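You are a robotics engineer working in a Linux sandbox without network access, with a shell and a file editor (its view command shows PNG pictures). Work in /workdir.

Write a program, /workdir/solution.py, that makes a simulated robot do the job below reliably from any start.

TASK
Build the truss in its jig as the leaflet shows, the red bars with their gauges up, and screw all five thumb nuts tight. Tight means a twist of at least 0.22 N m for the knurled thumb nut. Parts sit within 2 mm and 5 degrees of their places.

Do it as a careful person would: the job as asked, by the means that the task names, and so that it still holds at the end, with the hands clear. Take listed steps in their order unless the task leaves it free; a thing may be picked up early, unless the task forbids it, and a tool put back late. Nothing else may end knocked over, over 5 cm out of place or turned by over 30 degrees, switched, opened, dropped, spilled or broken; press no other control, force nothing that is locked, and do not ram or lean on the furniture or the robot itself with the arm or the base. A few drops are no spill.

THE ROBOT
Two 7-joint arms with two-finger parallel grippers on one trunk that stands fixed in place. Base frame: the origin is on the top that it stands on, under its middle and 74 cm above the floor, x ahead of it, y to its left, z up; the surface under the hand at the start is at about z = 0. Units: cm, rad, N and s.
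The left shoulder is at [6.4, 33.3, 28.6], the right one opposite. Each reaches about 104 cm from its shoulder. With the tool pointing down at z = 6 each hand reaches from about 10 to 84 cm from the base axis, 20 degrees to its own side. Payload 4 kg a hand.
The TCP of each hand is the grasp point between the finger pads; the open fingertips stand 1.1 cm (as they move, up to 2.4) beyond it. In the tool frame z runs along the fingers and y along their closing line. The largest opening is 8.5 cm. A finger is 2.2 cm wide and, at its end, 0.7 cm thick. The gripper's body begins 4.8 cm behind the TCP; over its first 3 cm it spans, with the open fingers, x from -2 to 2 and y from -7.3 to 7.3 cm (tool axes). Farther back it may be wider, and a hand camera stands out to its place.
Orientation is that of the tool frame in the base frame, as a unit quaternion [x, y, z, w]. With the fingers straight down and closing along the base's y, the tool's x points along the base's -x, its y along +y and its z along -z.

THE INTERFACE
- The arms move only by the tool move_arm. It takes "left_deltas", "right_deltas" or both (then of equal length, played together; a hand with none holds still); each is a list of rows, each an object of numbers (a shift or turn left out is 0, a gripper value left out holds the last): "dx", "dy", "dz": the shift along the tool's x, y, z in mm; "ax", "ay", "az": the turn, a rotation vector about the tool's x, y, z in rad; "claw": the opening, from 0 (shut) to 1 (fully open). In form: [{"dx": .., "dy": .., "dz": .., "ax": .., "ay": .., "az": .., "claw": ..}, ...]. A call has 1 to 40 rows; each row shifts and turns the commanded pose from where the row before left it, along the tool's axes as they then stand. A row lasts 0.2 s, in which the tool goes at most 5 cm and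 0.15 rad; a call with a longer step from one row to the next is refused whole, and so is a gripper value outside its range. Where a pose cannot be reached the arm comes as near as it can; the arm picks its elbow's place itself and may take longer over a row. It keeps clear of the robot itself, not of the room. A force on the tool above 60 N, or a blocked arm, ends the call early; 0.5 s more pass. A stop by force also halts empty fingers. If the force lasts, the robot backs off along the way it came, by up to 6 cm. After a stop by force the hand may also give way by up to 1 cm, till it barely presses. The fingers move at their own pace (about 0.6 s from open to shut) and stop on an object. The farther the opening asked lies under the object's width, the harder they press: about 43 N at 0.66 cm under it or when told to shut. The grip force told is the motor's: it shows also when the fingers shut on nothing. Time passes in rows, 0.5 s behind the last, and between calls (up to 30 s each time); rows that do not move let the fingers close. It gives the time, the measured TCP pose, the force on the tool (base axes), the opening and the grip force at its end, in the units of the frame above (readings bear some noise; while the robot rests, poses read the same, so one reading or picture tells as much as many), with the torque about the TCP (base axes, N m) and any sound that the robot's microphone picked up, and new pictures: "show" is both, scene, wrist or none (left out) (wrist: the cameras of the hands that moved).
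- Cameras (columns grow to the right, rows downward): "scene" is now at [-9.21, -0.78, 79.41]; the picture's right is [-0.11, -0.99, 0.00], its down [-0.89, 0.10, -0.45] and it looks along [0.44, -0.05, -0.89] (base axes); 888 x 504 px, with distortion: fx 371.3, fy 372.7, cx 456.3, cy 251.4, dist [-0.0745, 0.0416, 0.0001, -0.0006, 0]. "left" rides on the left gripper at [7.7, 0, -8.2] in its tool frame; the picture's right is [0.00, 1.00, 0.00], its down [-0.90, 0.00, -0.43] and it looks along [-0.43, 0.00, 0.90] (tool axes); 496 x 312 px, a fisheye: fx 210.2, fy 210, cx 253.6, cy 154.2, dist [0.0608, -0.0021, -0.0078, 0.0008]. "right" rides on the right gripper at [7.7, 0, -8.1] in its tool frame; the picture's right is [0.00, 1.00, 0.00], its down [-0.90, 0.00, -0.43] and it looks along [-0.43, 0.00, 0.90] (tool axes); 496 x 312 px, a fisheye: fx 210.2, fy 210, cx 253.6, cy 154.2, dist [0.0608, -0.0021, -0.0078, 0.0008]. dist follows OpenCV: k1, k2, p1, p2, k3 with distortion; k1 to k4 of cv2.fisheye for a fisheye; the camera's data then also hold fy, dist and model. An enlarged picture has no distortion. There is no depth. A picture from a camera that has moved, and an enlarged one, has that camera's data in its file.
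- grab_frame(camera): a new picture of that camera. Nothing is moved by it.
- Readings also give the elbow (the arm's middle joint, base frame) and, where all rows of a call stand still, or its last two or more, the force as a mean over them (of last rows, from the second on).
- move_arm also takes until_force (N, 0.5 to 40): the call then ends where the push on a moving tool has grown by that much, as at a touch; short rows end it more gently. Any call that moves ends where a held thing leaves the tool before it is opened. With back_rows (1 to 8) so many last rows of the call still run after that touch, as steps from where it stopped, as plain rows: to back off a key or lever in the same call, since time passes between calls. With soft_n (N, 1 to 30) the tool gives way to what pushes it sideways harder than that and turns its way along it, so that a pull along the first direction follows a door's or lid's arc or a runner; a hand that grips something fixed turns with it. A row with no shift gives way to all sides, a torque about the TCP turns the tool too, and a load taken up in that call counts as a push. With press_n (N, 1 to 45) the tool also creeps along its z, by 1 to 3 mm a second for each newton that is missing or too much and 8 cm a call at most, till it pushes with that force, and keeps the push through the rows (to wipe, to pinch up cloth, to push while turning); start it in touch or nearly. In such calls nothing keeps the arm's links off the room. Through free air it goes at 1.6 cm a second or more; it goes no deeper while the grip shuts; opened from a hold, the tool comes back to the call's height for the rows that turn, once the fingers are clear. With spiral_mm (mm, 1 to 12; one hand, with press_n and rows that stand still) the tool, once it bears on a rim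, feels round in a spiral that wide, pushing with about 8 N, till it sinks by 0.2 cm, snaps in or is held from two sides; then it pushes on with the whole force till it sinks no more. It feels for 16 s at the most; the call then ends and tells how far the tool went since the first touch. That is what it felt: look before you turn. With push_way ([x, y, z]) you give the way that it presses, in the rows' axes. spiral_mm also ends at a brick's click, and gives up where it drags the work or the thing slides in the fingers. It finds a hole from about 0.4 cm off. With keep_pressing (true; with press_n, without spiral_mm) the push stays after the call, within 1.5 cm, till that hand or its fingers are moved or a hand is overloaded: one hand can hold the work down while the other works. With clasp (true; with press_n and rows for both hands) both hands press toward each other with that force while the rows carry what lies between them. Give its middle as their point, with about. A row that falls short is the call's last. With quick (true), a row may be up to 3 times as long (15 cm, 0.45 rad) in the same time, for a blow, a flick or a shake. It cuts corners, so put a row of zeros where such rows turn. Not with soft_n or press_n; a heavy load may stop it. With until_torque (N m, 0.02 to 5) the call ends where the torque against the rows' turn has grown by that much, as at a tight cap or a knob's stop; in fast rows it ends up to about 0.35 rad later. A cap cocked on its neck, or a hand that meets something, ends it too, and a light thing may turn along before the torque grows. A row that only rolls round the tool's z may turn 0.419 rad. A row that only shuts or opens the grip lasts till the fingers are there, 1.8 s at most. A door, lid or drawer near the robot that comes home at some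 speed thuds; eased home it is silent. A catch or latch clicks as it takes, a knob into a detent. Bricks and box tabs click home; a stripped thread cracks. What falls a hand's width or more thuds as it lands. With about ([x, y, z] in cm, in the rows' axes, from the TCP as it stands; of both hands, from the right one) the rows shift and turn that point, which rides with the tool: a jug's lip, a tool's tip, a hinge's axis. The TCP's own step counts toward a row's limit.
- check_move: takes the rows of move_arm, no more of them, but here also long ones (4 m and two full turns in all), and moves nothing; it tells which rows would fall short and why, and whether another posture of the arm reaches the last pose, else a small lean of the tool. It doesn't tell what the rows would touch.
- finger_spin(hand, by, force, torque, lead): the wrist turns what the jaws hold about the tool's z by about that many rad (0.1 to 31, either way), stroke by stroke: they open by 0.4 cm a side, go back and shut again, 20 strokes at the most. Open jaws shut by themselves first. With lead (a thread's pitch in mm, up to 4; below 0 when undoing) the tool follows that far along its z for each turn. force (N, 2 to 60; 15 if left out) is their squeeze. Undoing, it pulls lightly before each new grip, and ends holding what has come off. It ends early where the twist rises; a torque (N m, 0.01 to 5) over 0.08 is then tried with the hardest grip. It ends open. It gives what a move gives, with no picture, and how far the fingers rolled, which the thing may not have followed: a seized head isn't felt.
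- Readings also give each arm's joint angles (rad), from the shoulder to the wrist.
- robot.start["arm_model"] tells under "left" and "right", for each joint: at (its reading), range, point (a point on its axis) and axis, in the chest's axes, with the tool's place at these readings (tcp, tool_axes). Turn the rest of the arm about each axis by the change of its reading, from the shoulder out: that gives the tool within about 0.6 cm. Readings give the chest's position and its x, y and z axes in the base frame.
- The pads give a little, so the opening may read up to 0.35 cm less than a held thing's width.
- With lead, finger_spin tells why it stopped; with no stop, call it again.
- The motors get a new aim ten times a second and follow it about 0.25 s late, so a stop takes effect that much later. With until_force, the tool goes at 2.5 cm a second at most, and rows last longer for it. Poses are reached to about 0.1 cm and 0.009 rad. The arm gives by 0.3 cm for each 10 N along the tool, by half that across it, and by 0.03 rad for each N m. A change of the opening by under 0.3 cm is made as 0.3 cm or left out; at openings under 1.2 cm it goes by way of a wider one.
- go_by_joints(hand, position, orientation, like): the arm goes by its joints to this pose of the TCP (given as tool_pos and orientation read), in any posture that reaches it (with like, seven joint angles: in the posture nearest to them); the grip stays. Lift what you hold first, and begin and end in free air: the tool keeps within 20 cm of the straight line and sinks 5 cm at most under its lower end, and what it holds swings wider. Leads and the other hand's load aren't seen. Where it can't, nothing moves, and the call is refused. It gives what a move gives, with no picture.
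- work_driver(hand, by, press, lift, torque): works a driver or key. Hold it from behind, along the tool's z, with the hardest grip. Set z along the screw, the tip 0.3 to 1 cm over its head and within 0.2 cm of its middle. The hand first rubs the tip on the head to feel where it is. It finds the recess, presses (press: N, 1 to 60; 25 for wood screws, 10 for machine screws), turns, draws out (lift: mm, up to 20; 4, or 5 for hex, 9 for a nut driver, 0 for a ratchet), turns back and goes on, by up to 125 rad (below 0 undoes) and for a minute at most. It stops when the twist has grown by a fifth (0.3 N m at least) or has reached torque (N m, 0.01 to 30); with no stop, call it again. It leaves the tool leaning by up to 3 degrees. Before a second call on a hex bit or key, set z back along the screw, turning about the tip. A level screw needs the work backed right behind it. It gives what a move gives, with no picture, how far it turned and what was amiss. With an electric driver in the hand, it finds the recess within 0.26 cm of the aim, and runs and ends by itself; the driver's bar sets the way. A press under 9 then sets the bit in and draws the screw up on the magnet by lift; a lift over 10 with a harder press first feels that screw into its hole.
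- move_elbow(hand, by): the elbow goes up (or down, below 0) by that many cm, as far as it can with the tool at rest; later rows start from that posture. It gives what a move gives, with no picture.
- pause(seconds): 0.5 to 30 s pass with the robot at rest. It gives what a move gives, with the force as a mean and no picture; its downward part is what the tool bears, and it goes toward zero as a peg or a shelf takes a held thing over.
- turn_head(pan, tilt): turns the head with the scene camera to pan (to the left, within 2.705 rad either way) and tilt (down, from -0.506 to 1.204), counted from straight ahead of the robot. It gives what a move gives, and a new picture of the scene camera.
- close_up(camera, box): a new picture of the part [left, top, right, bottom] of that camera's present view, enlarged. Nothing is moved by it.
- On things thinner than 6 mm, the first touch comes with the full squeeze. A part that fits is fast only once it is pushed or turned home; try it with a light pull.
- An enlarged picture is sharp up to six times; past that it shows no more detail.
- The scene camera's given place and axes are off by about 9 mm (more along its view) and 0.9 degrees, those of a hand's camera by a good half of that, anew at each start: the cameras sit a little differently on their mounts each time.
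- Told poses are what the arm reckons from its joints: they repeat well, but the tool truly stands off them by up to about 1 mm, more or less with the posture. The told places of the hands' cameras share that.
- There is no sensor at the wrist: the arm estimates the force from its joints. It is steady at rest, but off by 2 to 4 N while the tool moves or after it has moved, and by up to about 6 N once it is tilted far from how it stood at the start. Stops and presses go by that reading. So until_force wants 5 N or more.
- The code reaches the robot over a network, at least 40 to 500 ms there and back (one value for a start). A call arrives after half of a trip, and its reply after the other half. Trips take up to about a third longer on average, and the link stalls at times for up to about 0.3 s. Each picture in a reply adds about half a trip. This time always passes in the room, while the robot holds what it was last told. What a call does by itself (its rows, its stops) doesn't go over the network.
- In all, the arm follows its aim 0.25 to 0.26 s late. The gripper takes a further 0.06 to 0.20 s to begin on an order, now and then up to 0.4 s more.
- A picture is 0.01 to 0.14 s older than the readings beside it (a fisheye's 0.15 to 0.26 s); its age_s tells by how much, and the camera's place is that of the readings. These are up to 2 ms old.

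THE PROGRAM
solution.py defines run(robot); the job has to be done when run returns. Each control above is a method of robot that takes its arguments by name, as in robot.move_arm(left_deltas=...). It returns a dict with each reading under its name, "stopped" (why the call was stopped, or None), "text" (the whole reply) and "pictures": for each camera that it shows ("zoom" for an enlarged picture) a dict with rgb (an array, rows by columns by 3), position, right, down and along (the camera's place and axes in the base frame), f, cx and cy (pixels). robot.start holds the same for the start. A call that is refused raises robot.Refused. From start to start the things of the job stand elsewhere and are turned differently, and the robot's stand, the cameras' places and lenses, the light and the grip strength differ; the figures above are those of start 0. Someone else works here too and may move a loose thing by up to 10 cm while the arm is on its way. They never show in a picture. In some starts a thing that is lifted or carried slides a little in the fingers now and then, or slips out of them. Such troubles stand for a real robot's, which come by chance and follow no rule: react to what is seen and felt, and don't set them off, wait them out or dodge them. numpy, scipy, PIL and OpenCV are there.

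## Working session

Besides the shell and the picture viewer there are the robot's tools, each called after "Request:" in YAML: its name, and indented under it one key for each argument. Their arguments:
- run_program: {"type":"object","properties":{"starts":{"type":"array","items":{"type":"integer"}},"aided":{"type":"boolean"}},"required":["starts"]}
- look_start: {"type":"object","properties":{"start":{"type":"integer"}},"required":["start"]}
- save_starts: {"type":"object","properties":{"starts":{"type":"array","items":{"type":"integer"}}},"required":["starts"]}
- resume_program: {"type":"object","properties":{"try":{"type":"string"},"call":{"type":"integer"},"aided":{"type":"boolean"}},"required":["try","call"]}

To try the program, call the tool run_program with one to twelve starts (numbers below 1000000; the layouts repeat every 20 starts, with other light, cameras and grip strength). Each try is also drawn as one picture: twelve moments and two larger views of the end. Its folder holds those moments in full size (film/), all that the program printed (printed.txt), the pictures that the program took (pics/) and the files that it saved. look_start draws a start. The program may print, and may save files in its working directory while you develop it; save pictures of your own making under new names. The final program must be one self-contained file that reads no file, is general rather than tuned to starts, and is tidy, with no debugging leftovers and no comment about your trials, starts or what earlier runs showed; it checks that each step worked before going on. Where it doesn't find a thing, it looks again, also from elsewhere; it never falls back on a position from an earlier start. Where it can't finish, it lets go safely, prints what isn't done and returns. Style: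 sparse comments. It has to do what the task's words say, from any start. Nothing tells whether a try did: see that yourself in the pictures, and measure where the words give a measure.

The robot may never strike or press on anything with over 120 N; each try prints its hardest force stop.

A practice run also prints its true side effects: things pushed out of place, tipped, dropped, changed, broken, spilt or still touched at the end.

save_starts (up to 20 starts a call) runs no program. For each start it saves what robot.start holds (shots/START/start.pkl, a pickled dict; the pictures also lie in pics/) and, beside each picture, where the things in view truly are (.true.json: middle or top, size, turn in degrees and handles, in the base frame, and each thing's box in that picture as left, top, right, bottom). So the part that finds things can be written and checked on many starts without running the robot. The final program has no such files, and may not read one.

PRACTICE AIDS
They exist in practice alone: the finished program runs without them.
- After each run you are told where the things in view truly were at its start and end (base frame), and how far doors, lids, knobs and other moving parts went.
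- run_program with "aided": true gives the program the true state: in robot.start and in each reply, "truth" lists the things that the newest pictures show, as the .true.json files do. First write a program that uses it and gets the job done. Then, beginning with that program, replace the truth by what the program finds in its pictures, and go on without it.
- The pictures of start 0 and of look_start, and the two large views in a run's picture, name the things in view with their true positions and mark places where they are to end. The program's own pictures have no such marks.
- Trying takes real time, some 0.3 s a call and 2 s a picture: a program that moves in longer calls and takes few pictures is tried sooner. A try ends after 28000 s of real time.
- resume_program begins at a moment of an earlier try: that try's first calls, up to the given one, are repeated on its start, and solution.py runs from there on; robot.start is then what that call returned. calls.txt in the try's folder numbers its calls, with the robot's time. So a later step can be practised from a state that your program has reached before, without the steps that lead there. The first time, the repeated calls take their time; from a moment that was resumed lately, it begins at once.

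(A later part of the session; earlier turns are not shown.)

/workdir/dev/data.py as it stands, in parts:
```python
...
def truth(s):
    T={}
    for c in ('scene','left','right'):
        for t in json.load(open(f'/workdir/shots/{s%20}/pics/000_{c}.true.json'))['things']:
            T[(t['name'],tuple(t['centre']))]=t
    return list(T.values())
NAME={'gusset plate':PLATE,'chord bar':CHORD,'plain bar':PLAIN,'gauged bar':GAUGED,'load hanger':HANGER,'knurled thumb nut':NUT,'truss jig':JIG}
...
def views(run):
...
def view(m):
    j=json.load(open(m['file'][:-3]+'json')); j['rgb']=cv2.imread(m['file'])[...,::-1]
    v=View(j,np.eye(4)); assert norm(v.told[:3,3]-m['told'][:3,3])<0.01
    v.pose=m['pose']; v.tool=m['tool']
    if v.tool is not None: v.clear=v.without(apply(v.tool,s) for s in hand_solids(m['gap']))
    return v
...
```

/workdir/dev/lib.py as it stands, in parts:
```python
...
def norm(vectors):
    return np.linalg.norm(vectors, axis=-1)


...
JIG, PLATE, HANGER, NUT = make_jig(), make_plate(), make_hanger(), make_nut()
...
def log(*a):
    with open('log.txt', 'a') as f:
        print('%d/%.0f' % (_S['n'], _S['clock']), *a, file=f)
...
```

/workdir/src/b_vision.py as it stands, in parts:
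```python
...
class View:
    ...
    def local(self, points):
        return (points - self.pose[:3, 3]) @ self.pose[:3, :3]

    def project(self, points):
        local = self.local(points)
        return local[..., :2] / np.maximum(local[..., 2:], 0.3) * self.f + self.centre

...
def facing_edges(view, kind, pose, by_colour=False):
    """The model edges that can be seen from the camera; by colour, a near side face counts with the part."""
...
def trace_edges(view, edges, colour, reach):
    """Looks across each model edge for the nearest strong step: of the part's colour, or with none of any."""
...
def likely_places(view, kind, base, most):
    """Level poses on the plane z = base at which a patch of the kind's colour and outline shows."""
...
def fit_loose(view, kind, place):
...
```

```bash
cd /workdir && cat dev/mk.sh dev/spy.py dev/ed.py dev/sum.sh dev/resume.py dev/data.py
```

```text
#!/bin/bash
# mk.sh [final] [extra file]
cd /workdir
cat src/[a-z]_*.py dev/spy.py > dev/lib.py
if [ "$1" = final ]; then cat src/[a-z]_*.py | grep -v '#DEV$' > solution.py; elif [ -n "$1" ]; then cat dev/lib.py $2 > solution.py; fi
python3 -m py_compile solution.py dev/lib.py


import pickle as _pickle, time as _time
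np.set_printoptions(precision=3, suppress=True, linewidth=250, legacy='1.25')
_S = {'n': 0, 'clock': 0.0}
def log(*a):
    with open('log.txt', 'a') as f:
        print('%d/%.0f' % (_S['n'], _S['clock']), *a, file=f)
def keep(view, arm):
    with open('views.pkl', 'ab') as f:
        _pickle.dump(dict(n=_S['n'], pose=view.pose, told=view.told, tool=view.tool, f=view.f, centre=view.centre, gap=arm and arm.gap), f)
class Spy:
    def __init__(self, robot):
        self._r = robot; self.start = robot.start; self.Refused = robot.Refused
    def __getattr__(self, name):
        def call(**k):
            try:
                r = getattr(self._r, name)(**k)
            except self.Refused as e:
                log('   REFUSED', name, e); raise
            _S['n'] += 1; _S['clock'] = r.get('clock', _S['clock'])
            extra = [l for l in r['text'].splitlines() if any(w in l.lower() for w in ('sound', 'heard', 'microphone', 'thud', 'crack'))]
            if extra: log('   SOUND', extra)
            if name == 'check_move' and 'short' in r['text']: log('   check:', r['text'][:260].replace('\n', '|'))
            return r
        return call
def dump(job):
    with open('states.pkl', 'ab') as f:
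        _pickle.dump(dict(n=_S['n'], corr=[a.correction.tolist() for a in job.arms], scene=job.scene_correction.tolist(), jig=job.jig.tolist(), back=float(job.back),
                          filled=[s.filled for s in job.seats], tight=[s.tight for s in job.seats], lens={k: float(job.lens[k]) for k in ('f', 'cx', 'cy')}), f)
import re
class Src:
    def __init__(s,p): s.p='/workdir/src/'+p; s.t=open(s.p).read()
    def rep(s,a,b):
        assert s.t.count(a)==1,(s.t.count(a),a); s.t=s.t.replace(a,b); s.save()
    def fn(s,name,new):
        """replace a def (method or function) by new text"""
        m=re.search(r'^( *)def '+name+r'\(.*?\n(?=\n+(?:\1| {0,3})\S|\Z)',s.t,re.S|re.M); assert m,name
        new=new.strip('\n')
        s.t=s.t[:m.start()]+(new+'\n'+s.t[m.end():] if new else s.t[m.end():].lstrip('\n')); s.save()
    def save(s): open(s.p,'w').write(s.t)
G,V,A,J=(Src(p) for p in ('a_geom.py','b_vision.py','c_arm.py','d_job.py'))
#!/bin/bash
for d in /workdir/runs/$1_start*; do echo "== ${d##*/} $(tail -1 $d/log.txt | cut -d' ' -f1) $(tail -1 $d/printed.txt | cut -c1-60)"; awk '$2=="seat"{s=$3} /TROUBLE|SOUND|REFUSED|left the tool|jig again/{print "  s" s, substr($0,1,130)}' $d/log.txt | head -${2:-12}; done
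# resume.py RUN N [extra.py] -> builds solution.py that goes on from the state dumped at call N
import sys,pickle,os,json,subprocess
run,n=sys.argv[1],int(sys.argv[2]); d='/workdir/runs/'+run; st=None
if os.path.exists(d+'/states.pkl'):
    with open(d+'/states.pkl','rb') as f:
        while True:
            try: s=pickle.load(f)
            except EOFError: break
            if s['n']<=n: st=s
else: st=pickle.load(open(d+'/state.pkl','rb'))
open('/workdir/dev/x_res.py','w').write(f'''

_ST={st!r}
_S['n']={n}
_init=Job.__init__
def _i(self,robot):
    robot.start=dict(robot.start); robot.start['pictures']=dict(scene=_ST['lens']); _init(self,robot)
Job.__init__=_i
def _prep(self):
    for a,c in zip(self.arms,_ST['corr']): a.correction=np.array(c)
    self.scene_correction=np.array(_ST['scene']); self.jig=np.array(_ST['jig']); self.back=_ST['back']
    for s,f,t in zip(self.seats,_ST['filled'],_ST['tight']): s.filled,s.tight=f,t
    self.survey([k for k in KINDS if any(s.kind is k and not s.filled for s in self.seats)])
Job.prepare=_prep
'''+(open(sys.argv[3]).read() if len(sys.argv)>3 else ''))
subprocess.run(['/workdir/dev/mk.sh','dev','/workdir/dev/x_res.py'])
import sys, pickle, json, time
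sys.path.insert(0,'/workdir/dev')
from lib import *
np.set_printoptions(precision=3, suppress=True, linewidth=160)
def load(s, run='006'):
    out=[]
    for cam, what, d in pickle.load(open(f'/workdir/runs/{run}_start{s}/views.pkl','rb')):
        v=View.__new__(View); v.__dict__.update(d); v.rgb=v.rgb.astype(np.float32); v.tints={}
        out.append((cam,what,v))
    return out
def truth(s):
    T={}
    for c in ('scene','left','right'):
        for t in json.load(open(f'/workdir/shots/{s%20}/pics/000_{c}.true.json'))['things']:
            T[(t['name'],tuple(t['centre']))]=t
    return list(T.values())
NAME={'gusset plate':PLATE,'chord bar':CHORD,'plain bar':PLAIN,'gauged bar':GAUGED,'load hanger':HANGER,'knurled thumb nut':NUT,'truss jig':JIG}
def draw(view, items, scale=1):
    im=np.ascontiguousarray(view.rgb.clip(0,255).astype(np.uint8))
    if scale!=1: im=cv2.resize(im,None,fx=scale,fy=scale,interpolation=cv2.INTER_CUBIC)
    for kind,pose,col,*txt in items:
        px=(view.project(facing_edges(view,kind,pose)[:,:3])+0.5)*scale-0.5
        for p in px:
            if abs(p).max()<5000: cv2.circle(im,(int(round(p[0])),int(round(p[1]))),1 if scale>1 else 0,col,-1)
        if txt:
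            c=px.mean(0)
            cv2.putText(im,txt[0],(int(c[0])-10,int(c[1])),0,0.4,(0,0,0),3); cv2.putText(im,txt[0],(int(c[0])-10,int(c[1])),0,0.4,col,1)
    return im
def sheet(ims, cols, path, scale=1.0):
    ims=[cv2.resize(i,None,fx=scale,fy=scale,interpolation=cv2.INTER_AREA) if scale!=1 else i for i in ims]
    h=max(i.shape[0] for i in ims); w=max(i.shape[1] for i in ims)
    rows=(len(ims)+cols-1)//cols
    W=np.zeros((h*rows,w*cols,3),np.uint8)
    for k,i in enumerate(ims): W[(k//cols)*h:(k//cols)*h+i.shape[0],(k%cols)*w:(k%cols)*w+i.shape[1]]=i
    cv2.imwrite(path,W[...,::-1])
S6=[0,1,3,4,5,10,13,17]
import glob, os
def views(run):
    d=glob.glob(f'/workdir/runs/{run}')[0]; out=[]
    with open(d+'/views.pkl','rb') as f:
        while True:
            try: out.append(pickle.load(f))
            except EOFError: break
    pics=sorted(glob.glob(d+'/pics/*_zoom.png'),key=lambda p:int(os.path.basename(p).split('_')[0]))
    for m,p in zip(out,pics): m['file']=p
    if len(out)!=len(pics): print('count mismatch',len(out),len(pics))
    return {m['n']:m for m in out}
def view(m):
    j=json.load(open(m['file'][:-3]+'json')); j['rgb']=cv2.imread(m['file'])[...,::-1]
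    v=View(j,np.eye(4)); assert norm(v.told[:3,3]-m['told'][:3,3])<0.01
    v.pose=m['pose']; v.tool=m['tool']
    if v.tool is not None: v.clear=v.without(apply(v.tool,s) for s in hand_solids(m['gap']))
    return v
def true_jig(s):
    tj=[t for t in truth(s) if t['name']=='truss jig'][0]
    return shift(*tj['centre'][:2])@turn(z=np.radians(tj['yaw']))@shift(y=-4.4)
def crop(v,items,c,hw,hh,scale):
    im=draw(v,items,scale); p=((v.project(np.array(c,float))+.5)*scale).astype(int)
    im=np.pad(im,((600,600),(600,600),(0,0)))
    return im[p[1]+600-hh:p[1]+600+hh,p[0]+600-hw:p[0]+600+hw]
def show_fit(v,k,f,hw=200,hh=200,scale=3,gamma=0.5,c=None):
    import copy
    w=copy.copy(v); w.rgb=255*(v.rgb/255)**gamma
    im=draw(w,[(k,f.pose,(255,0,0))],scale)
    if f.matches:
        for p in (f.matches[1]+.5)*scale-.5: cv2.circle(im,tuple(int(round(x)) for x in p),2,(255,255,0),-1)
    p=((v.project(apply(f.pose,[0,0,k.face]) if c is None else c)+.5)*scale).astype(int)
    im=np.pad(im,((600,600),(600,600),(0,0)))
    return im[p[1]+600-hh:p[1]+600+hh,p[0]+600-hw:p[0]+600+hw]
def states(run):
    out=[]
    with open(f'/workdir/runs/{run}/states.pkl','rb') as f:
        while True:
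            try: out.append(pickle.load(f))
            except EOFError: return out
def job_at(run,n):
    st=[s for s in states(run) if s['n']<=n][-1]
    j=Job.__new__(Job); j.seats=leaflet(); j.jig=np.array(st['jig']); j.loose=[]; j.back=st['back']
    for s,f in zip(j.seats,st['filled']): s.filled=f
    return j
import lib
def loud(): lib.log=print
lib.log=lambda *a:None
```

```bash
cd /workdir && ls runs | tr '\n' ' '; cat dev/x_nut.py; dev/sum.sh 012 14
```

```text
002_start19 003_start19 004_start19 005_start19 006_start0 006_start1 006_start10 006_start13 006_start17 006_start3 006_start4 006_start5 007_start0 007_start3 008_start0 008_start17 008_start3 009_start0 010_start0 010_start14 010_start17 010_start3 011_start0 012_start20 012_start21 012_start23 012_start25 012_start34 012_start37 013_start0 _fill=Job.fill; _seen=set()
def _f(self,seat):
    i=self.seats.index(seat)
    self.off=(0,0) if i in _seen else {13:(0,0),14:(0.15,0),15:(0,0.25),16:(0.35,0),17:(0,0)}[i]; _seen.add(i)
    return _fill(self,seat)
Job.fill=_f
== 012_start20 407/657 Not done: 5 a thumb nut is not tight.
  s3 118/176   jig again 0.9430051813471503 [-0.003  0.063 -0.019]
  s3 124/184   jig again 0.9378238341968912 [ 0.002  0.031 -0.045]
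  s13 340/550 TROUBLE a nut does not come tight
  s14 346/562 TROUBLE a thumb nut is not where it was seen
  s14 357/578 TROUBLE a thumb nut is not where it was seen
  s14 370/594 TROUBLE a thumb nut is not where it was seen
  s14 377/605 TROUBLE a thumb nut is not where it was seen
  s14 384/616 TROUBLE a thumb nut is not where it was seen
  s14 391/628 TROUBLE a thumb nut is not where it was seen
  s14 398/640 TROUBLE a thumb nut is not where it was seen
  s14 404/652 TROUBLE a thumb nut is not where it was seen
== 012_start21 608/1357 The truss is built and its five nuts are tight.
== 012_start23 610/1261 The truss is built and its five nuts are tight.
  s4 122/204    stop stopped in row 4 (left hand): the held thing left the tool []
  s4 122/204 TROUBLE the left arm stopped: stopped in row 4 (left hand): the held thing left the tool; the commanded pose is now the me
  s16 475/923    stop stopped in row 7 (right hand): the held thing left the tool []
  s16 475/923 TROUBLE the right arm stopped: stopped in row 7 (right hand): the held thing left the tool; the commanded pose is now the 
  s16 486/937    stop stopped in row 8 (right hand): the held thing left the tool []
  s16 486/937 TROUBLE the right arm stopped: stopped in row 8 (right hand): the held thing left the tool; the commanded pose is now the 
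== 012_start25 666/1400 Not done: 1 a thumb nut is not tight.
  s2 86/142    stop stopped in row 4 (left hand): the held thing left the tool []
  s2 86/142 TROUBLE the left arm stopped: stopped in row 4 (left hand): the held thing left the tool; the commanded pose is now the mea
  s2 121/201 TROUBLE the gusset plate does not go in
  s4 176/292   jig again 0.9297297297297298 [ 0.022  0.02  -0.04 ]
  s14 389/688 TROUBLE the fingers did not close on a thumb nut
  s17 664/1396 TROUBLE a nut does not come tight
== 012_start34 530/945 Not done: 5 a thumb nut is not tight.
  s0 65/123 TROUBLE not seated
  s3 123/217    stop stopped in row 5 (left hand): the held thing left the tool []
  s3 123/217 TROUBLE the left arm stopped: stopped in row 5 (left hand): the held thing left the tool; the commanded pose is now the me
  s4 160/273   jig again 0.9247311827956989 [-0.009 -0.015 -0.03 ]
  s4 166/282   jig again 0.9354838709677419 [ 0.019 -0.009 -0.014]
  s4 172/292   jig again 0.9247311827956989 [ 0.004  0.038 -0.018]
  s4 172/292 TROUBLE the jig cannot be made out
  s13 401/736 TROUBLE a nut does not come tight
== 012_start37 424/603 Not done: 14 a gusset plate is not in its place.
  s4 134/211   jig again 0.927461139896373 [-0.006 -0.028 -0.058]
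  s4 140/220   jig again 0.9326424870466321 [ 0.036 -0.024 -0.033]
  s4 146/229   jig again 0.9432989690721649 [-0.04   0.04  -0.034]
  s4 146/229 TROUBLE the jig cannot be made out
  s4 173/262   jig again 0.9587628865979382 [ 0.02  -0.007 -0.033]
  s4 179/271   jig again 0.9536082474226805 [-0.017 -0.015 -0.027]
  s4 185/280   jig again 0.9432989690721649 [ 0.027  0.009 -0.029]
  s4 185/280 TROUBLE the jig cannot be made out
  s4 212/314   jig again 0.9329896907216495 [-0.023  0.005 -0.028]
  s4 218/323   jig again 0.9326424870466321 [-0.034  0.018 -0.083]
  s4 224/331   jig again 0.9222797927461139 [ 0.029 -0.02  -0.056]
  s4 224/331 TROUBLE the jig cannot be made out
  s4 251/365   jig again 0.9381443298969072 [-0.009 -0.01  -0.057]
  s4 257/374   jig again 0.9536082474226805 [ 0.019 -0.003 -0.051]
```

```bash
cd /workdir && cat dev/t_sight.py dev/t_loc.py dev/t_find.py; grep -n -A40 "seat 13" runs/012_start21/log.txt | cut -c1-230 | head -60
```

```text
from data import *
import re, types
def nums(s): return [float(x) for x in re.findall(r'-?\d+\.?\d*(?:e-?\d+)?',s)]
S={};H={};P=[];L={}
for d in sorted(sum((glob.glob(f'../runs/{a}_start*') for a in sys.argv[1:]),[])):
    run=d.split('/')[-1]; V=views(run); fresh=False
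    for l in open(d+'/log.txt'):
        w=l.split(); n=int(w[0].split('/')[0]); tag=f'{run[9:]}:{n}'
        if w[1]=='seat': k=int(w[2])
        if w[1]=='grip': fresh=True
        if w[1] not in('sight','hold','level'): continue
        v=view(V[n]); j=job_at(run,n); seat=j.seats[k]; kind=seat.kind; out=[]; lib.log=lambda *a:out.append(a)
        if w[1]=='level':
            p=nums(l)[-3:]; F=[f for f in find_parts(v,kind) if norm(f.pose[:2,3]-p[:2])<1]
            if not F: print('lost',tag); continue
            f=fit_pose(v,kind,levelled(F[0].pose),(0.3,0.3,0.3,0.002,0.002,0.05),0.12)
            if kind is not NUT or p[2]<1.2: L.setdefault(kind.name,[]).append([F[0].support,tilt(F[0].pose),f.pose[2,3]])
        if w[1]=='sight':
            r=j.sight(v,seat,min(nums(l)[8]+.1,.7) if kind is NUT else 0)
            if out[-1][0].strip()!='sight': print('nolocate',tag); continue
            o=out[-1]; S.setdefault(kind.name,[]).append([o[1],o[3],o[4],o[8]-o[1],o[9]])
            P+=[[o[2],norm(o[4][:2])] for o in out[1:-1] if o[3]>.4]
            if not r: print('reject',tag,o)
        if w[1]=='hold' and fresh:
            fresh=False
            g=min((g for g,_ in grasps(kind)),key=lambda g:norm(rotvec(inv(kind.like(j.jig@seat.pose,v.tool@inv(g)))@v.tool@inv(g))))
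            j.held=(types.SimpleNamespace(gap=9),kind,inv(g),None)
            try: j.measure_hold(v)
            except Trouble: print('nohold',tag)
            o=out[-1]; H.setdefault(kind.name,[]).append([o[1],o[3][0],o[3][2],o[4][1],o[8]-o[1],o[9]])
            if abs(o[4][1])>0.02: print('pitch',tag,o[1:5])
np.set_printoptions(precision=2)
for t,D in (('look sup,tilt,z',L),('sight sup,side,up,dsup,freeup',S),('hold sup,x,z,pitch,dsup,freepitch',H),('plates',{'p':P})):
    print(t)
    for k,a in D.items(): print('  ',k,len(a),'min',np.min(a,0),'med',np.median(a,0),'max',np.max(a,0))
from data import *
import re
def nums(s): return [float(x) for x in re.findall(r'-?\d+\.?\d*(?:e-?\d+)?',s)]
for d in sorted(glob.glob(f'../runs/{sys.argv[1]}_start*')):
    run=d.split('/')[-1]; V=views(run); R=[]; P=[]; hn=-1
    for l in open(d+'/log.txt'):
        w=l.split(); n=int(w[0].split('/')[0])
        if w[1]=='seat': k=int(w[2])
        if w[1]=='hold': hn=n
        if w[1]=='jig' and w[2]!='again':
            v=view(V[n]); j=job_at(run,n); seat=j.seats[k]; kind=seat.kind
            if hn==n:
                g=min((g for g,_ in grasps(kind)),key=lambda g:norm(rotvec(inv(kind.like(j.jig@seat.pose,v.tool@inv(g)))@v.tool@inv(g)))); pose=v.tool@inv(g)
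            else: pose=j.jig@seat.pose@shift(z=0.5*(kind is NUT))
            if apart(v.tool,j.jig@seat.pose)>7.5: continue
            out=[]; lib.log=lambda *a:out.append(a)
            j.locate(v,seat,solids_at(kind,pose))
            R.append([n,k,float(w[2]),out[0][1],out[0][2],norm(out[0][3][:2])])
            P+=[[n,k,o[2],o[3],norm(o[4][:2])] for o in out[1:] if o[3]>0.4]
    R=np.array(R); P=np.array(P); print(run,len(R),'old',np.sort(R[:,2])[:4],'new',np.sort(R[:,3])[:4],R[R[:,3].argsort()[:3],:2].astype(int).tolist(),'seen',R[:,4].min(),'off',np.sort(R[:,5])[-3:])
    if len(P): print('    plates',len(P),np.sort(P[:,2])[:6],P[P[:,2].argsort()[:3],:2].astype(int).tolist(),np.sort(P[:,4])[-4:])
from data import *
C=pickle.load(open('cal6.pkl','rb'))
R={}
for s in S6:
    T=truth(s)
    for cam,w,v in load(s):
        if w!='parts' and cam!='scene': continue
        v.pose=v.told@C[s,cam]; t0=time.time()
        for kind in KINDS:
            F=find_parts(v,kind)
            if cam=='scene' and len(F)!=kind.count: print(s,kind.name,len(F))
            for f in F:
                c=apply(f.pose,[0,0,kind.height/2])
                tt=[t for t in T if NAME[t['name']] is kind and norm(np.array(t['centre'][:2])-c[:2])<1.5]
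                r=R.setdefault((cam=='scene',kind.name),([],[]))
                if tt: r[0].append([f.support,norm((c-tt[0]['centre'])[:2]),abs(c[2]-tt[0]['centre'][2]),abs(np.degrees(tilt(f.pose))-tt[0]['tilt'])])
                elif kind is not NUT or c[0]>36 or c[1]>0: r[1].append((s,*c.round().astype(int).tolist()[:2],float(f.support.round(2))))
for k,(a,b) in sorted(R.items()):
    a=np.array(a); print(k,len(a),'sup',np.sort(a[:,0])[:3].round(2),'med',np.median(a,0).round(2),'max',a.max(0)[1:].round(1),'| false',b[:8])
208:254/425 seat 13 thumb nut
209-254/425   options 251 [(0.31, 'left', 0.0), (0.36, 'right', 0.0), (0.36, 'left', 0.0)]
210-257/432    look 1.0 [ 31.089 -16.593   0.915] [ 0.101 -0.077 -0.066] [ 0.003 -0.014  0.   ] 0.002
211-257/432    level [ 31.076 -16.571   0.872]
212-260/438   grip left 2.62 41.0 [ 0.006 -0.012  0.025] [-0.8, 0.6, 1.1] [1.335, 0.899, 0.426, 1.44, -0.428, 0.899, 0.264]
213-263/442    hold 0.94 0.65 [ 0.046 -0.011 -0.019] [-0. -0.  0.] gap 2.62 free 0.94 0.0
214-263/442    jig 0.98 0.15 [-0.052 -0.002 -0.018] [ 0.001 -0.004 -0.002]
215-263/442    plate 0 0.92 0.72 [ 0.055  0.014 -0.001] 0.001
216-264/445    pre [-0.002  0.043  1.205] [-0.001  0.003  0.002]
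217-265/447    stop stopped in row 9 (left hand): touch []
218-265/447    low [-0.002 -0.027  0.695] [-0.001  0.001  0.002] [2.0, -0.4, 1.1] [1.621, 0.531, 0.609, 2.222, -0.583, 0.546, -0.244]
219-265/447    nut height 0.69
220-266/453    started [-0.08  -0.014  0.655] [-1.1, 2.4, 3.3]
221-270/457    jig 0.82 0.12 [-0.052 -0.002 -0.003] [ 0.002 -0.002  0.001]
222-270/457    plate 0 1.0 0.75 [ 0.025 -0.032  0.   ] -0.029
223-270/457    sight 0.95 1.0 0.02 0.59 [-0.014  0.017  0.587] 0.0
224-275/474    stroke [ 0.089 -0.026 -0.218] -2.36 2.62 13.0 [-2.3, 3.7, 0.8] [0.45, 0.785, -1.061, 2.176, 1.014, 0.815, 1.342]
225-278/482    stop stopped in row 3 (left hand): the torque grew by the amount asked []
226-278/482    stroke [ 0.059  0.034 -0.268] 1.59 2.62 12.1 [-0.1, -1.0, 1.4] [1.449, 0.501, 0.377, 2.215, -0.382, 0.487, -1.196]
227-281/495    spin None clock: 494.7|left_tool_pos: [19.09, 2.25, 6.64]|left_orientation: [-0.234, 0.972, 0.0, -0.002]|left_force: [0.5, 2.1, -0.7]|left_mean force: [0.92, 1.83, -0.76]|left_wrist_torque: [-0.41, 0.05, 0.08]|
228-285/499    jig 0.73 0.19 [-0.106 -0.056 -0.04 ] [ 0.005 -0.     0.001]
229-285/499    plate 0 0.65 0.77 [ 0.112 -0.007  0.001] -0.012
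230-285/499    sight 0.91 1.0 0.11 0.49 [0.108 0.038 0.48 ] 0.002
231-290/514    stroke [ 0.025  0.025 -0.193] -2.35 2.62 14.6 [-1.7, 1.2, 4.4] [0.398, 0.881, -1.192, 2.183, 1.117, 0.929, 1.23]
232-293/524    stroke [ 0.055  0.005 -0.333] -2.36 2.62 13.0 [-1.3, 0.4, 2.2] [0.459, 0.784, -1.044, 2.18, 1.016, 0.803, 1.342]
233-296/536    stroke [ 0.015  0.045 -0.423] -2.35 2.62 13.3 [-1.6, -1.0, 3.4] [0.485, 0.754, -0.993, 2.185, 0.986, 0.759, 1.365]
234-299/546    stroke [ 0.005  0.045 -0.553] -2.35 2.62 13.4 [0.9, 0.7, 3.8] [0.489, 0.757, -0.991, 2.189, 1.002, 0.756, 1.353]
235-302/558    stroke [-0.065  0.075 -0.643] -2.35 2.62 15.5 [-3.1, -2.2, 2.4] [0.529, 0.716, -0.915, 2.194, 0.948, 0.698, 1.407]
236-305/568    stroke [ 0.035  0.005 -0.703] -2.35 2.62 12.8 [-0.5, 1.2, 5.4] [0.504, 0.747, -0.962, 2.187, 0.983, 0.738, 1.372]
237-308/580    stop stopped in row 12 (left hand): the torque grew by the amount asked []
238-308/580    stroke [ 0.005  0.075 -0.723] -1.7 2.73 17.0 [3.3, -0.9, 2.2] [0.768, 0.576, -0.536, 2.197, 0.602, 0.511, 1.096]
239-311/596    spin the twist at the wrist rose to the torque asked for clock: 596.2|left_tool_pos: [19.09, 2.26, 6.09]|left_orientation: [0.812, -0.583, 0.0, 0.001]|left_force: [-0.6, -0.5, -0.3]|left_mean force: [-0.55, -0.49, -
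240-315/600    jig 1.0 0.13 [0.013 0.014 0.001] [-0.001 -0.003 -0.002]
241-315/600    plate 0 0.96 0.67 [-0.027 -0.003  0.   ] -0.031
242-315/600    sight 0.91 1.0 0.04 0.05 [ 0.031 -0.017  0.047] 0.005
243-315/600 seat 14 thumb nut
244-315/600   options 217 [(0.23, 'left', 0.0), (0.26, 'left', 0.0), (0.31, 'left', 0.0)]
245-318/604    look 1.0 [ 24.688 -16.767   0.836] [ 0.022 -0.019  0.006] [ 0.002 -0.006 -0.   ] 0.004
246-318/604    level [ 24.684 -16.759   0.828]
247-321/609   grip left 2.8 36.0 [-0.008 -0.024 -0.038] [-1.0, -0.9, 1.4] [1.166, 0.831, -0.073, 1.534, 0.08, 0.777, -0.227]
248-324/612    hold 0.95 0.67 [-0.02  -0.011 -0.07 ] [-0.   -0.09 -0.  ] gap 2.8 free 0.95 -0.09
```

```bash
cd /workdir && grep -h -E "spin" runs/010_start*/log.txt runs/011_start0/log.txt | cut -c1-260 | head -40; grep -c . runs/010_start*/calls.txt; grep finger_spin runs/010_start0/calls.txt | head -5
```

```text
runs/010_start0/calls.txt:986
runs/010_start14/calls.txt:823
runs/010_start17/calls.txt:511
runs/010_start3/calls.txt:475
```

```bash
cd /workdir && ls runs/010_start0 runs/011_start0; grep -l -i "spin" runs/*/calls.txt; grep -i spin runs/011_start0/calls.txt | head; grep -i -E "spin|rolled|strokes" runs/011_start0/*.txt | cut -c1-250 | head -30
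```

```text
runs/010_start0:
calls.txt
film
film.png
log.txt
pics
printed.txt
solution.py
views.pkl

runs/011_start0:
calls.txt
film
film.png
log.txt
pics
printed.txt
solution.py
runs/004_start19/calls.txt
runs/012_start20/calls.txt
runs/012_start21/calls.txt
runs/012_start23/calls.txt
runs/012_start25/calls.txt
runs/012_start34/calls.txt
```

```bash
cd /workdir && grep -i spin runs/004_start19/calls.txt | head; grep -i -B1 -A3 -E "spin|rolled|strokes" runs/004_start19/printed.txt | cut -c1-330 | head -60; grep -i spin runs/012_start21/calls.txt | head -4
```

```text
71 146.8 s finger_spin
73 218.5 s finger_spin
75 257.6 s finger_spin
77 269.1 s finger_spin
96.98166918754578
{'stopped': None, 'clock': 146.8, 'right_tool_pos': [26.55, -4.49, 6.57], 'right_orientation': [-0.086, 0.996, 0.001, -0.004], 'right_force': [-0.6, -1.2, -1.6], 'right_mean force': [-0.64, -1.21, -1.65], 'right_wrist_torque': [0.13, -0.3, 0.02], 'right_finger_gap': 3.92, 'right_gripper_force': 0.1, 'right_joint angles': [1.571,
108.16736340522766
{'stopped': None, 'clock': 218.5, 'right_tool_pos': [26.63, -4.45, 6.4], 'right_orientation': [-0.084, 0.996, 0.001, -0.001], 'right_force': [-0.6, 0.1, -1.7], 'right_mean force': [-0.65, 0.1, -1.69], 'right_wrist_torque': [0.08, 0.01, -0.03], 'right_finger_gap': 3.92, 'right_gripper_force': 0.0, 'right_joint angles': [1.576, 0.
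56.333375215530396
{'stopped': 'the twist at the wrist rose to the torque asked for', 'clock': 257.6, 'right_tool_pos': [26.57, -4.52, 6.31], 'right_orientation': [0.912, -0.409, -0.002, -0.006], 'right_force': [0.4, -0.7, -1.6], 'right_mean force': [0.4, -0.76, -1.56], 'right_wrist_torque': [0.12, -0.12, 0.07], 'right_finger_gap': 3.97, 'right_gr
16.290981769561768
{'stopped': 'the twist at the wrist rose to the torque asked for', 'clock': 269.1, 'right_tool_pos': [26.56, -4.52, 6.31], 'right_orientation': [0.907, -0.421, -0.001, -0.004], 'right_force': [0.3, 1.5, -0.6], 'right_mean force': [0.3, 1.5, -0.57], 'right_wrist_torque': [-0.22, -0.03, 0.03], 'right_finger_gap': 3.97, 'right_grip
go right [26.6  -4.5  12.69] err [-0.03  -0.09  -0.014] [ 0.0018 -0.0009  0.0018] None [0.4, 1.1, -1.7] [1.262, 0.374, 0.419, 2.107, -0.241, 0.696, -1.552] 270.2
281 494.7 s finger_spin
311 596.2 s finger_spin
408 799.0 s finger_spin
443 886.1 s finger_spin
```

```bash
cd /workdir && grep -E "fingers rolled" runs/004_start19/printed.txt | sed -e "s/'text'.*//" | cut -c280-700; grep -n -B3 -A6 finger_spin runs/004_start19/solution.py | head -50; sed -n 68,78p runs/004_start19/calls.txt; grep -E "^go" runs/004_start19/printed.txt | tail -5
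```

```text
_gripper_force': 0.1, 'right_joint angles': [1.571, 0.654, 0.902, 2.168, -0.826, 0.717, -3.065], 'right_elbow': [6.81, -6.98, 61.7], 'fingers rolled': 17.104, 'strokes': 6}
ipper_force': 0.0, 'right_joint angles': [1.576, 0.661, 0.906, 2.169, -0.836, 0.714, -3.063], 'right_elbow': [6.72, -6.81, 61.5], 'fingers rolled': 15.708, 'strokes': 6}
, -0.12, 0.07], 'right_finger_gap': 3.97, 'right_gripper_force': 0.0, 'right_joint angles': [1.171, 0.52, 0.314, 2.169, -0.347, 0.489, -1.431], 'right_elbow': [14.7, -13.79, 65.02], 'fingers rolled': 4.957, 'strokes': 4}
-0.03, 0.03], 'right_finger_gap': 3.97, 'right_gripper_force': 0.1, 'right_joint angles': [1.18, 0.522, 0.325, 2.168, -0.353, 0.492, -1.452], 'right_elbow': [14.59, -13.7, 64.99], 'fingers rolled': 0.035, 'strokes': 2}
115-    d.go(h, [*dst, z+2.5], R, step=0.1, until_force=6); short(d.last, h)
116-    for i in range(4):
117-        t = time.time()
118:        d.last = robot.finger_spin(hand=h, by=25, force=15, torque=0.3, lead=1.0); print(time.time()-t); short(d.last, h)
119-        pic(h, f'n_spin{i}')
120-    d.go(h, [*dst, z+9]); pic(h, 'n_done')
68 81.2 s move_arm
69 81.3 s close_up
70 83.8 s move_arm
71 146.8 s finger_spin
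72 146.9 s close_up
73 218.5 s finger_spin
74 218.6 s close_up
75 257.6 s finger_spin
76 257.6 s close_up
77 269.1 s finger_spin
78 269.2 s close_up
go right [26.6  -4.5   8.69] err [-0.06  -0.08   0.026] [ 0.0042 -0.0014 -0.0028] None [0.5, -0.4, -1.2] [0.609, 0.501, -0.443, 2.124, 0.38, 0.586, 0.244] 79.5
go right [26.6  -4.5   7.29] err [ 0.08  -0.04  -0.094] [ 0.0042 -0.0014 -0.0028] None [0.5, 0.6, -1.7] [0.63, 0.536, -0.415, 2.135, 0.408, 0.541, 0.222] 80.4
go right [26.6  -4.5   7.29] err [-0.01   0.03   0.016] [-0.0028 -0.0028  0.0071] None [-0.1, 0.2, -1.3] [0.639, 0.536, -0.415, 2.128, 0.41, 0.557, 0.222] 81.2
go right [26.6  -4.5   6.19] err [-0.02  -0.05   0.586] [-0.0042  0.0014  0.    ] stopped in row 10 (right hand): the force on the tool changed by as much as was asked; the commanded pose now lies on the row's line, as far along as the tool got [1.2, -0.9, -0.7] [0.641, 0.55, -0.408, 2.131, 0.415, 0.543, 0.215] 83.8
go right [26.6  -4.5  12.69] err [-0.03  -0.09  -0.014] [ 0.0018 -0.0009  0.0018] None [0.4, 1.1, -1.7] [1.262, 0.374, 0.419, 2.107, -0.241, 0.696, -1.552] 270.2
```

```bash
cd /workdir && for s in 20 21 23 25 34; do echo == $s; grep -E " spin " runs/012_start$s/log.txt | sed -e 's/clock.*left_wrist_torque/ /; s/clock.*//' | cut -c1-150; grep " grip " runs/012_start$s/log.txt | awk '{printf "%s:%s ", substr($3,1,1), $5} END {print ""}'; done; cd dev; python3 -c "
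from data import *
for s in range(20):
    print(s,[(t['name'][:5],round(t['tilt'])) for t in truth(s) if t.get('tilt',0)>3 and t['name'] in NAME],end='; ')
"
```

```text
== 20
306/468    spin None  : [-0.07, -0.02, 
318/499    spin None  : [-0.06, -0.04, 
336/547    spin None  : [-0.08, -0.03, 
r:37.4 l:37.2 l:37.2 r:33.6 l:37.2 r:41.8 r:41.7 r:41.8 r:41.5 r:41.8 r:41.6 r:41.6 r:33.2 r:35.8 
== 21
281/495    spin None  : [-0.41, 0.05, 0.08]|
311/596    spin the twist at the wrist rose to the torque asked for  : [-0.08, -0.03, 0.1
408/799    spin the twist at the wrist rose to the torque asked for  : [0.02, 0.13, 0.0
443/886    spin None  : [0.06, 0.26, 0.1
467/969    spin the twist at the wrist rose to the torque asked for  : [0.06, 0.25, 0.11
522/1140    spin the twist at the wrist rose to the torque asked for  : [-0.05, 0.3, 0
604/1353    spin the twist at the wrist rose to the torque asked for  : [0.21, 0.05, 0.2
l:41.3 l:34.2 l:33.7 l:33.4 l:41.6 r:42.1 r:41.8 r:41.9 r:42.3 r:41.8 r:41.6 r:41.3 l:41.5 l:41.0 l:36.0 l:37.0 l:37.4 l:37.6 r:41.0 r:38.5 l:40.4 l:36.2 l:37.4 
== 23
349/589    spin the twist at the wrist rose to the torque asked for  : [0.08, 0.3, -0.02]|lef
380/655    spin None  : [0.25, 0.4, 0.0]|l
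410/753    spin the twist at the wrist rose to the torque asked for  : [-0.02, 0.15, 0.09]|l
462/905    spin the twist at the wrist rose to the torque asked for  : [0.27, 0.25, -0.01
519/1012    spin None  : [0.32, 0.08, 0.
543/1094    spin the twist at the wrist rose to the torque asked for  : [0.37, 0.06, 0
606/1258    spin the twist at the wrist rose to the torque asked for  : [0.04, 0.13, 0.0
r:35.8 l:35.8 l:29.2 r:28.8 l:28.4 l:28.4 r:35.7 r:35.6 r:36.0 r:35.7 r:36.3 r:35.5 r:35.9 r:30.4 r:33.7 r:32.0 r:32.3 l:31.6 l:32.1 r:31.5 r:35.3 r:29.7 l:29.5 l:31.2 
== 25
367/643    spin None  : [0.03, -0.32, 0.23]
379/675    spin the twist at the wrist rose to the torque asked for  : [0.07, -0.33, 0.22]
433/804    spin None  : [0.0, -0.33, 0.23]|l
448/846    spin the twist at the wrist rose to the torque asked for  : [0.01, -0.33, 0.23]|
495/946    spin None  : [-0.05, -0.36, 0.23]|
519/1025    spin the twist at the wrist rose to the torque asked for  : [-0.06, -0.39, 0.22]|l
568/1165    spin None  : [-0.02, -0.33, 0.24]
580/1197    spin the twist at the wrist rose to the torque asked for  : [-0.03, -0.29, 0.23]
627/1299    spin None  : [-0.08, -0.28, 0.22]|
648/1364    spin None  : [-0.1, -0.24, 0.21]|l
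660/1392    spin None  : [-0.12, -0.23, 0.22]|le
l:42.7 l:35.4 l:35.4 r:43.8 r:38.0 l:35.3 l:35.3 r:44.2 r:43.7 r:43.4 r:43.6 r:43.9 r:43.4 r:43.8 r:36.3 r:41.0 r:0.2 r:42.7 r:37.7 r:43.3 r:37.8 r:35.7 r:40.5 
== 34
373/675    spin None  : [0.27, -0.19, -0.
385/704    spin None  : [0.26, -0.19, -0.0
397/733    spin None  : [0.27, -0.18, -0.
r:17.9 r:17.7 l:17.3 l:17.8 l:21.9 l:17.5 l:18.0 l:17.3 r:21.8 r:22.1 r:21.4 r:21.3 r:21.5 r:21.7 r:21.6 l:19.3 r:22.1 l:20.7 l:19.8 l:19.5 l:19.7 l:19.2 l:19.5 l:19.7 l:19.4 
0 [('gusse', 16), ('gusse', 16)]; 1 []; 2 []; 3 []; 4 []; 5 [('gusse', 19), ('gusse', 13)]; 6 []; 7 []; 8 []; 9 []; 10 [('gusse', 16)]; 11 []; 12 []; 13 []; 14 []; 15 [('gusse', 15)]; 16 []; 17 []; 18 []; 19 [('gusse', 16)]; 
```

```bash
cd /workdir && grep -A60 "seat 13" runs/012_start34/log.txt | head -48 | cut -c1-200 | grep -v -E " (jig|plate) "; tail -32 runs/012_start34/log.txt | cut -c1-200| grep -v -E " (jig|plate) "
```

```text
333/556 seat 13 thumb nut
333/556   options 228 [(0.42, 'right', 0.0), (0.45, 'right', 0.0), (0.52, 'right', 0.0)]
337/566    look 1.0 [22.346 -8.7    0.846] [0.062 0.109 0.156] [ 0.014  0.011 -0.   ] 0.006
337/566    level [22.341 -8.708  0.842]
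340/572   grip right 2.64 22.1 [0.021 0.022 0.025] [0.4, 0.1, 0.2] [0.543, 0.616, -0.583, 2.334, 0.888, 0.424, -0.808]
343/576    hold 1.0 0.65 [-0.047  0.092  0.192] [0. 0. 0.] gap 2.64 free 0.94 0.009
344/579    pre [-0.005  0.01   1.243] [-0.001 -0.003 -0.004]
345/582    stop stopped in row 11 (right hand): touch []
345/582    low [ 0.015 -0.02   0.783] [ 0.001 -0.004 -0.004] [-0.1, 0.9, 0.0] [0.972, 1.115, -0.874, 1.103, 0.82, 1.253, 0.105]
345/582    nut height 0.78
346/588    started [-0.118 -0.2    0.732] [-1.6, -4.6, 3.1]
350/592    sight 0.97 1.0 0.11 0.66 [-0.012  0.107  0.652] 0.006
355/608    stroke [-0.055  0.038 -0.125] -2.36 2.64 7.5 [-1.0, -4.3, 1.2] [1.7, 1.086, 0.909, 1.154, -0.824, 1.258, -1.88]
358/620    stroke [-0.085  0.008 -0.305] -2.36 2.64 6.6 [-2.6, -1.6, 0.0] [1.745, 1.138, 1.051, 1.161, -0.948, 1.321, -1.824]
361/632    stroke [-0.085  0.028 -0.415] -2.36 2.64 6.1 [-0.2, -2.6, 1.5] [1.737, 1.129, 1.023, 1.159, -0.929, 1.307, -1.833]
364/643    stroke [-0.075  0.018 -0.525] -2.36 2.64 6.6 [-1.1, -4.1, -0.4] [1.766, 1.176, 1.138, 1.164, -1.03, 1.367, -1.789]
367/654    stroke [-0.055  0.018 -0.645] -2.36 2.64 6.3 [-2.2, -2.3, -0.8] [1.689, 1.08, 0.874, 1.159, -0.801, 1.236, -1.894]
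370/662    stop stopped in row 2 (right hand): the torque grew by the amount asked []
370/662    stroke [-0.025 -0.052 -0.725] 1.95 2.64 7.7 [1.1, -0.8, -0.4] [1.011, 1.077, -0.717, 1.115, 0.672, 1.175, 1.564]
373/675    spin None clock: 674.9|left_tool_pos: [29.0, 56.71, 30.02]|left_orientation: [0.921, 0.39, 0.0, -0.001]|left_force: [-0.9, -1.7, -1.1]|left_mean force: [-0.92, -1.68, -1.12]|left_wrist_torq
377/678    sight 0.92 1.0 0.05 0.22 [ 0.043 -0.024  0.217] 0.005
382/690    stop stopped in row 2 (right hand): the torque grew by the amount asked []
382/690    stroke [-0.072  0.007 -0.127] 2.25 2.79 12.3 [0.9, -0.6, 1.2] [1.028, 1.065, -0.684, 1.115, 0.648, 1.166, 1.869]
385/704    spin None clock: 703.7|left_tool_pos: [29.0, 56.7, 30.02]|left_orientation: [0.921, 0.39, 0.0, -0.001]|left_force: [-0.9, -1.7, -1.1]|left_mean force: [-0.93, -1.66, -1.04]|left_wrist_torqu
389/707    sight 0.92 1.0 0.04 0.2 [ 0.042 -0.014  0.199] 0.006
394/719    stop stopped in row 2 (right hand): the torque grew by the amount asked []
394/719    stroke [-0.083 -0.049  0.077] 2.24 2.73 8.9 [-0.1, -1.6, -0.8] [1.047, 1.044, -0.62, 1.117, 0.579, 1.147, 1.894]
397/733    spin None clock: 732.7|left_tool_pos: [29.0, 56.71, 30.02]|left_orientation: [0.921, 0.39, 0.0, -0.001]|left_force: [-0.9, -1.7, -1.0]|left_mean force: [-0.86, -1.64, -1.01]|left_wrist_torq
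401/736    sight 0.91 1.0 0.01 0.18 [0.012 0.005 0.177] 0.006
401/736 TROUBLE a nut does not come tight
404/743   found thumb nut [ 26.32  -19.067   0.777] 0.01 1.0
404/743   found thumb nut [ 19.522 -16.313   0.756] 0.01 1.0
404/743   found thumb nut [ 19.817 -24.889   0.777] 0.0 1.0
404/743   found thumb nut [ 26.83  -27.547   0.758] 0.0 1.0
404/743 seat 14 thumb nut
404/743   options 168 [(0.59, 'left', 0.0), (0.61, 'left', 0.0), (0.63, 'left', 0.0)]
407/751    look 1.0 [ 19.558 -16.348   0.847] [ 0.036 -0.034  0.091] [ 0.005  0.005 -0.   ] 0.005
407/751    level [ 19.554 -16.341   0.839]
496/888    hold 0.94 0.65 [ 0.068 -0.     0.065] [-0.     0.083 -0.   ] gap 2.79 free 0.94 0.083
497/892    pre [ 0.036 -0.003  0.4  ] [-0.001  0.003 -0.002]
498/894    stop stopped in row 5 (left hand): touch []
498/894    low [ 0.046 -0.023  0.04 ] [-0.001  0.003 -0.002] [-0.8, -0.9, 2.2] [0.894, 0.665, 0.061, 1.899, -0.066, 0.578, 0.206]
500/897 seat 14 thumb nut
500/897   options 259 [(0.22, 'left', 0.0), (0.26, 'left', 0.0), (0.29, 'left', 0.0)]
503/900    look 1.0 [34.433  0.434  1.449] [ 0.041 -0.07  -0.015] [-0.004 -0.002  0.   ] 0.003
503/900    level [34.43   0.439  1.444]
506/905   grip left 2.79 19.7 [ 0.064  0.029 -0.002] [-0.6, 1.1, 1.1] [0.89, 0.668, 0.054, 1.892, -0.056, 0.585, 0.195]
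509/909    hold 0.94 0.65 [-0.127 -0.03  -0.138] [-0.    -0.076 -0.   ] gap 2.79 free 0.94 -0.076
512/914    hold 1.0 0.65 [ 0.056 -0.002  0.063] [-0.     0.072 -0.   ] gap 2.79 free 1.0 0.072
513/918    pre [-0.052 -0.032  0.406] [-0.001  0.002  0.002]
514/919    low [-0.032 -0.022  0.066] [-0.     0.004 -0.   ] [-1.2, -0.3, 6.5] [0.892, 0.665, 0.056, 1.904, -0.061, 0.569, 0.202]
516/922 seat 14 thumb nut
516/922   options 261 [(0.22, 'left', 0.0), (0.26, 'left', 0.0), (0.29, 'left', 0.0)]
519/925    look 1.0 [34.317  0.428  1.465] [-0.061 -0.067 -0.01 ] [-0.005 -0.003  0.   ] 0.005
519/925    level [34.311  0.434  1.458]
522/930   grip left 2.79 19.4 [ 0.003  0.039 -0.019] [-2.3, -1.6, -0.4] [0.885, 0.667, 0.047, 1.894, -0.052, 0.586, 0.195]
525/934    hold 0.95 0.67 [-0.061 -0.029 -0.129] [-0.   -0.08 -0.  ] gap 2.79 free 0.95 -0.08
528/939    hold 1.0 0.67 [ 0.054 -0.001  0.078] [ 0.    0.08 -0.  ] gap 2.79 free 1.0 0.08
529/943    pre [ 0.022 -0.002  0.378] [-0.002  0.001 -0.005]
530/945    stop stopped in row 5 (left hand): touch []
530/945    low [-0.028  0.008  0.048] [ 0.    -0.003  0.002] [-1.7, -1.2, 2.6] [0.871, 0.667, 0.028, 1.897, -0.028, 0.581, 0.175]
```

```bash
cd /workdir/dev && export OMP_NUM_THREADS=1 && cat > t_pin.py <<'E'
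from data import *
import re
def nums(s): return [float(x) for x in re.findall(r'-?\d+\.?\d*(?:e-?\d+)?',s)]
for d in sorted(glob.glob(f'../runs/012_start*')):
    run=d.split('/')[-1]; V=views(run); R=[]
    for l in open(d+'/log.txt'):
        w=l.split(); n=int(w[0].split('/')[0])
        if w[1]=='seat': k=int(w[2])
        if w[1]=='level' and k<5:
            v=view(V[n]); p=nums(l)[-3:]
            F=[fit_loose(v,PLATE,pl) for pl in likely_places(v,PLATE,0.8,6) if norm(pl[:2,3]-p[:2])<1.5]
            if not F or not F[0]: print('lost',n); continue
            f=F[0]; e=facing_edges(v,PLATE,f.pose); t,nm,fo=trace_edges(v,e,None,2.5)
            err=((t-v.project(e[:,:3]))*nm).sum(1)*v.local(e[:,:3])[:,2]/v.f
            R.append([f.support]+[x for room in (2.0,0.15,0.18) for m in [np.isclose(e[:,6],room)] for x in (fo[m].mean(),np.median(err[m&fo]),np.std(err[m&fo]))])
    print(run,len(R),np.min(R,0)[0].round(2),np.mean(R,0))
E
python3 t_pin.py
```

```text
012_start20 3 0.88 [ 0.944  1.    -0.     0.006  1.    -0.004  0.013  1.    -0.032  0.019]
012_start21 5 0.9 [ 0.928  1.    -0.     0.006  1.    -0.003  0.008  1.    -0.03   0.032]
012_start23 7 0.92 [ 0.979  1.     0.     0.006  1.    -0.005  0.013  1.    -0.024  0.013]
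012_start25 3 0.94 [ 0.97   1.    -0.     0.007  1.    -0.001  0.006  1.    -0.022  0.024]
012_start34 7 0.89 [ 0.921  1.    -0.     0.005  1.    -0.012  0.013  0.994 -0.029  0.024]
012_start37 13 0.77 [ 0.844  1.    -0.     0.007  1.     0.01   0.01   1.    -0.043  0.042]
```

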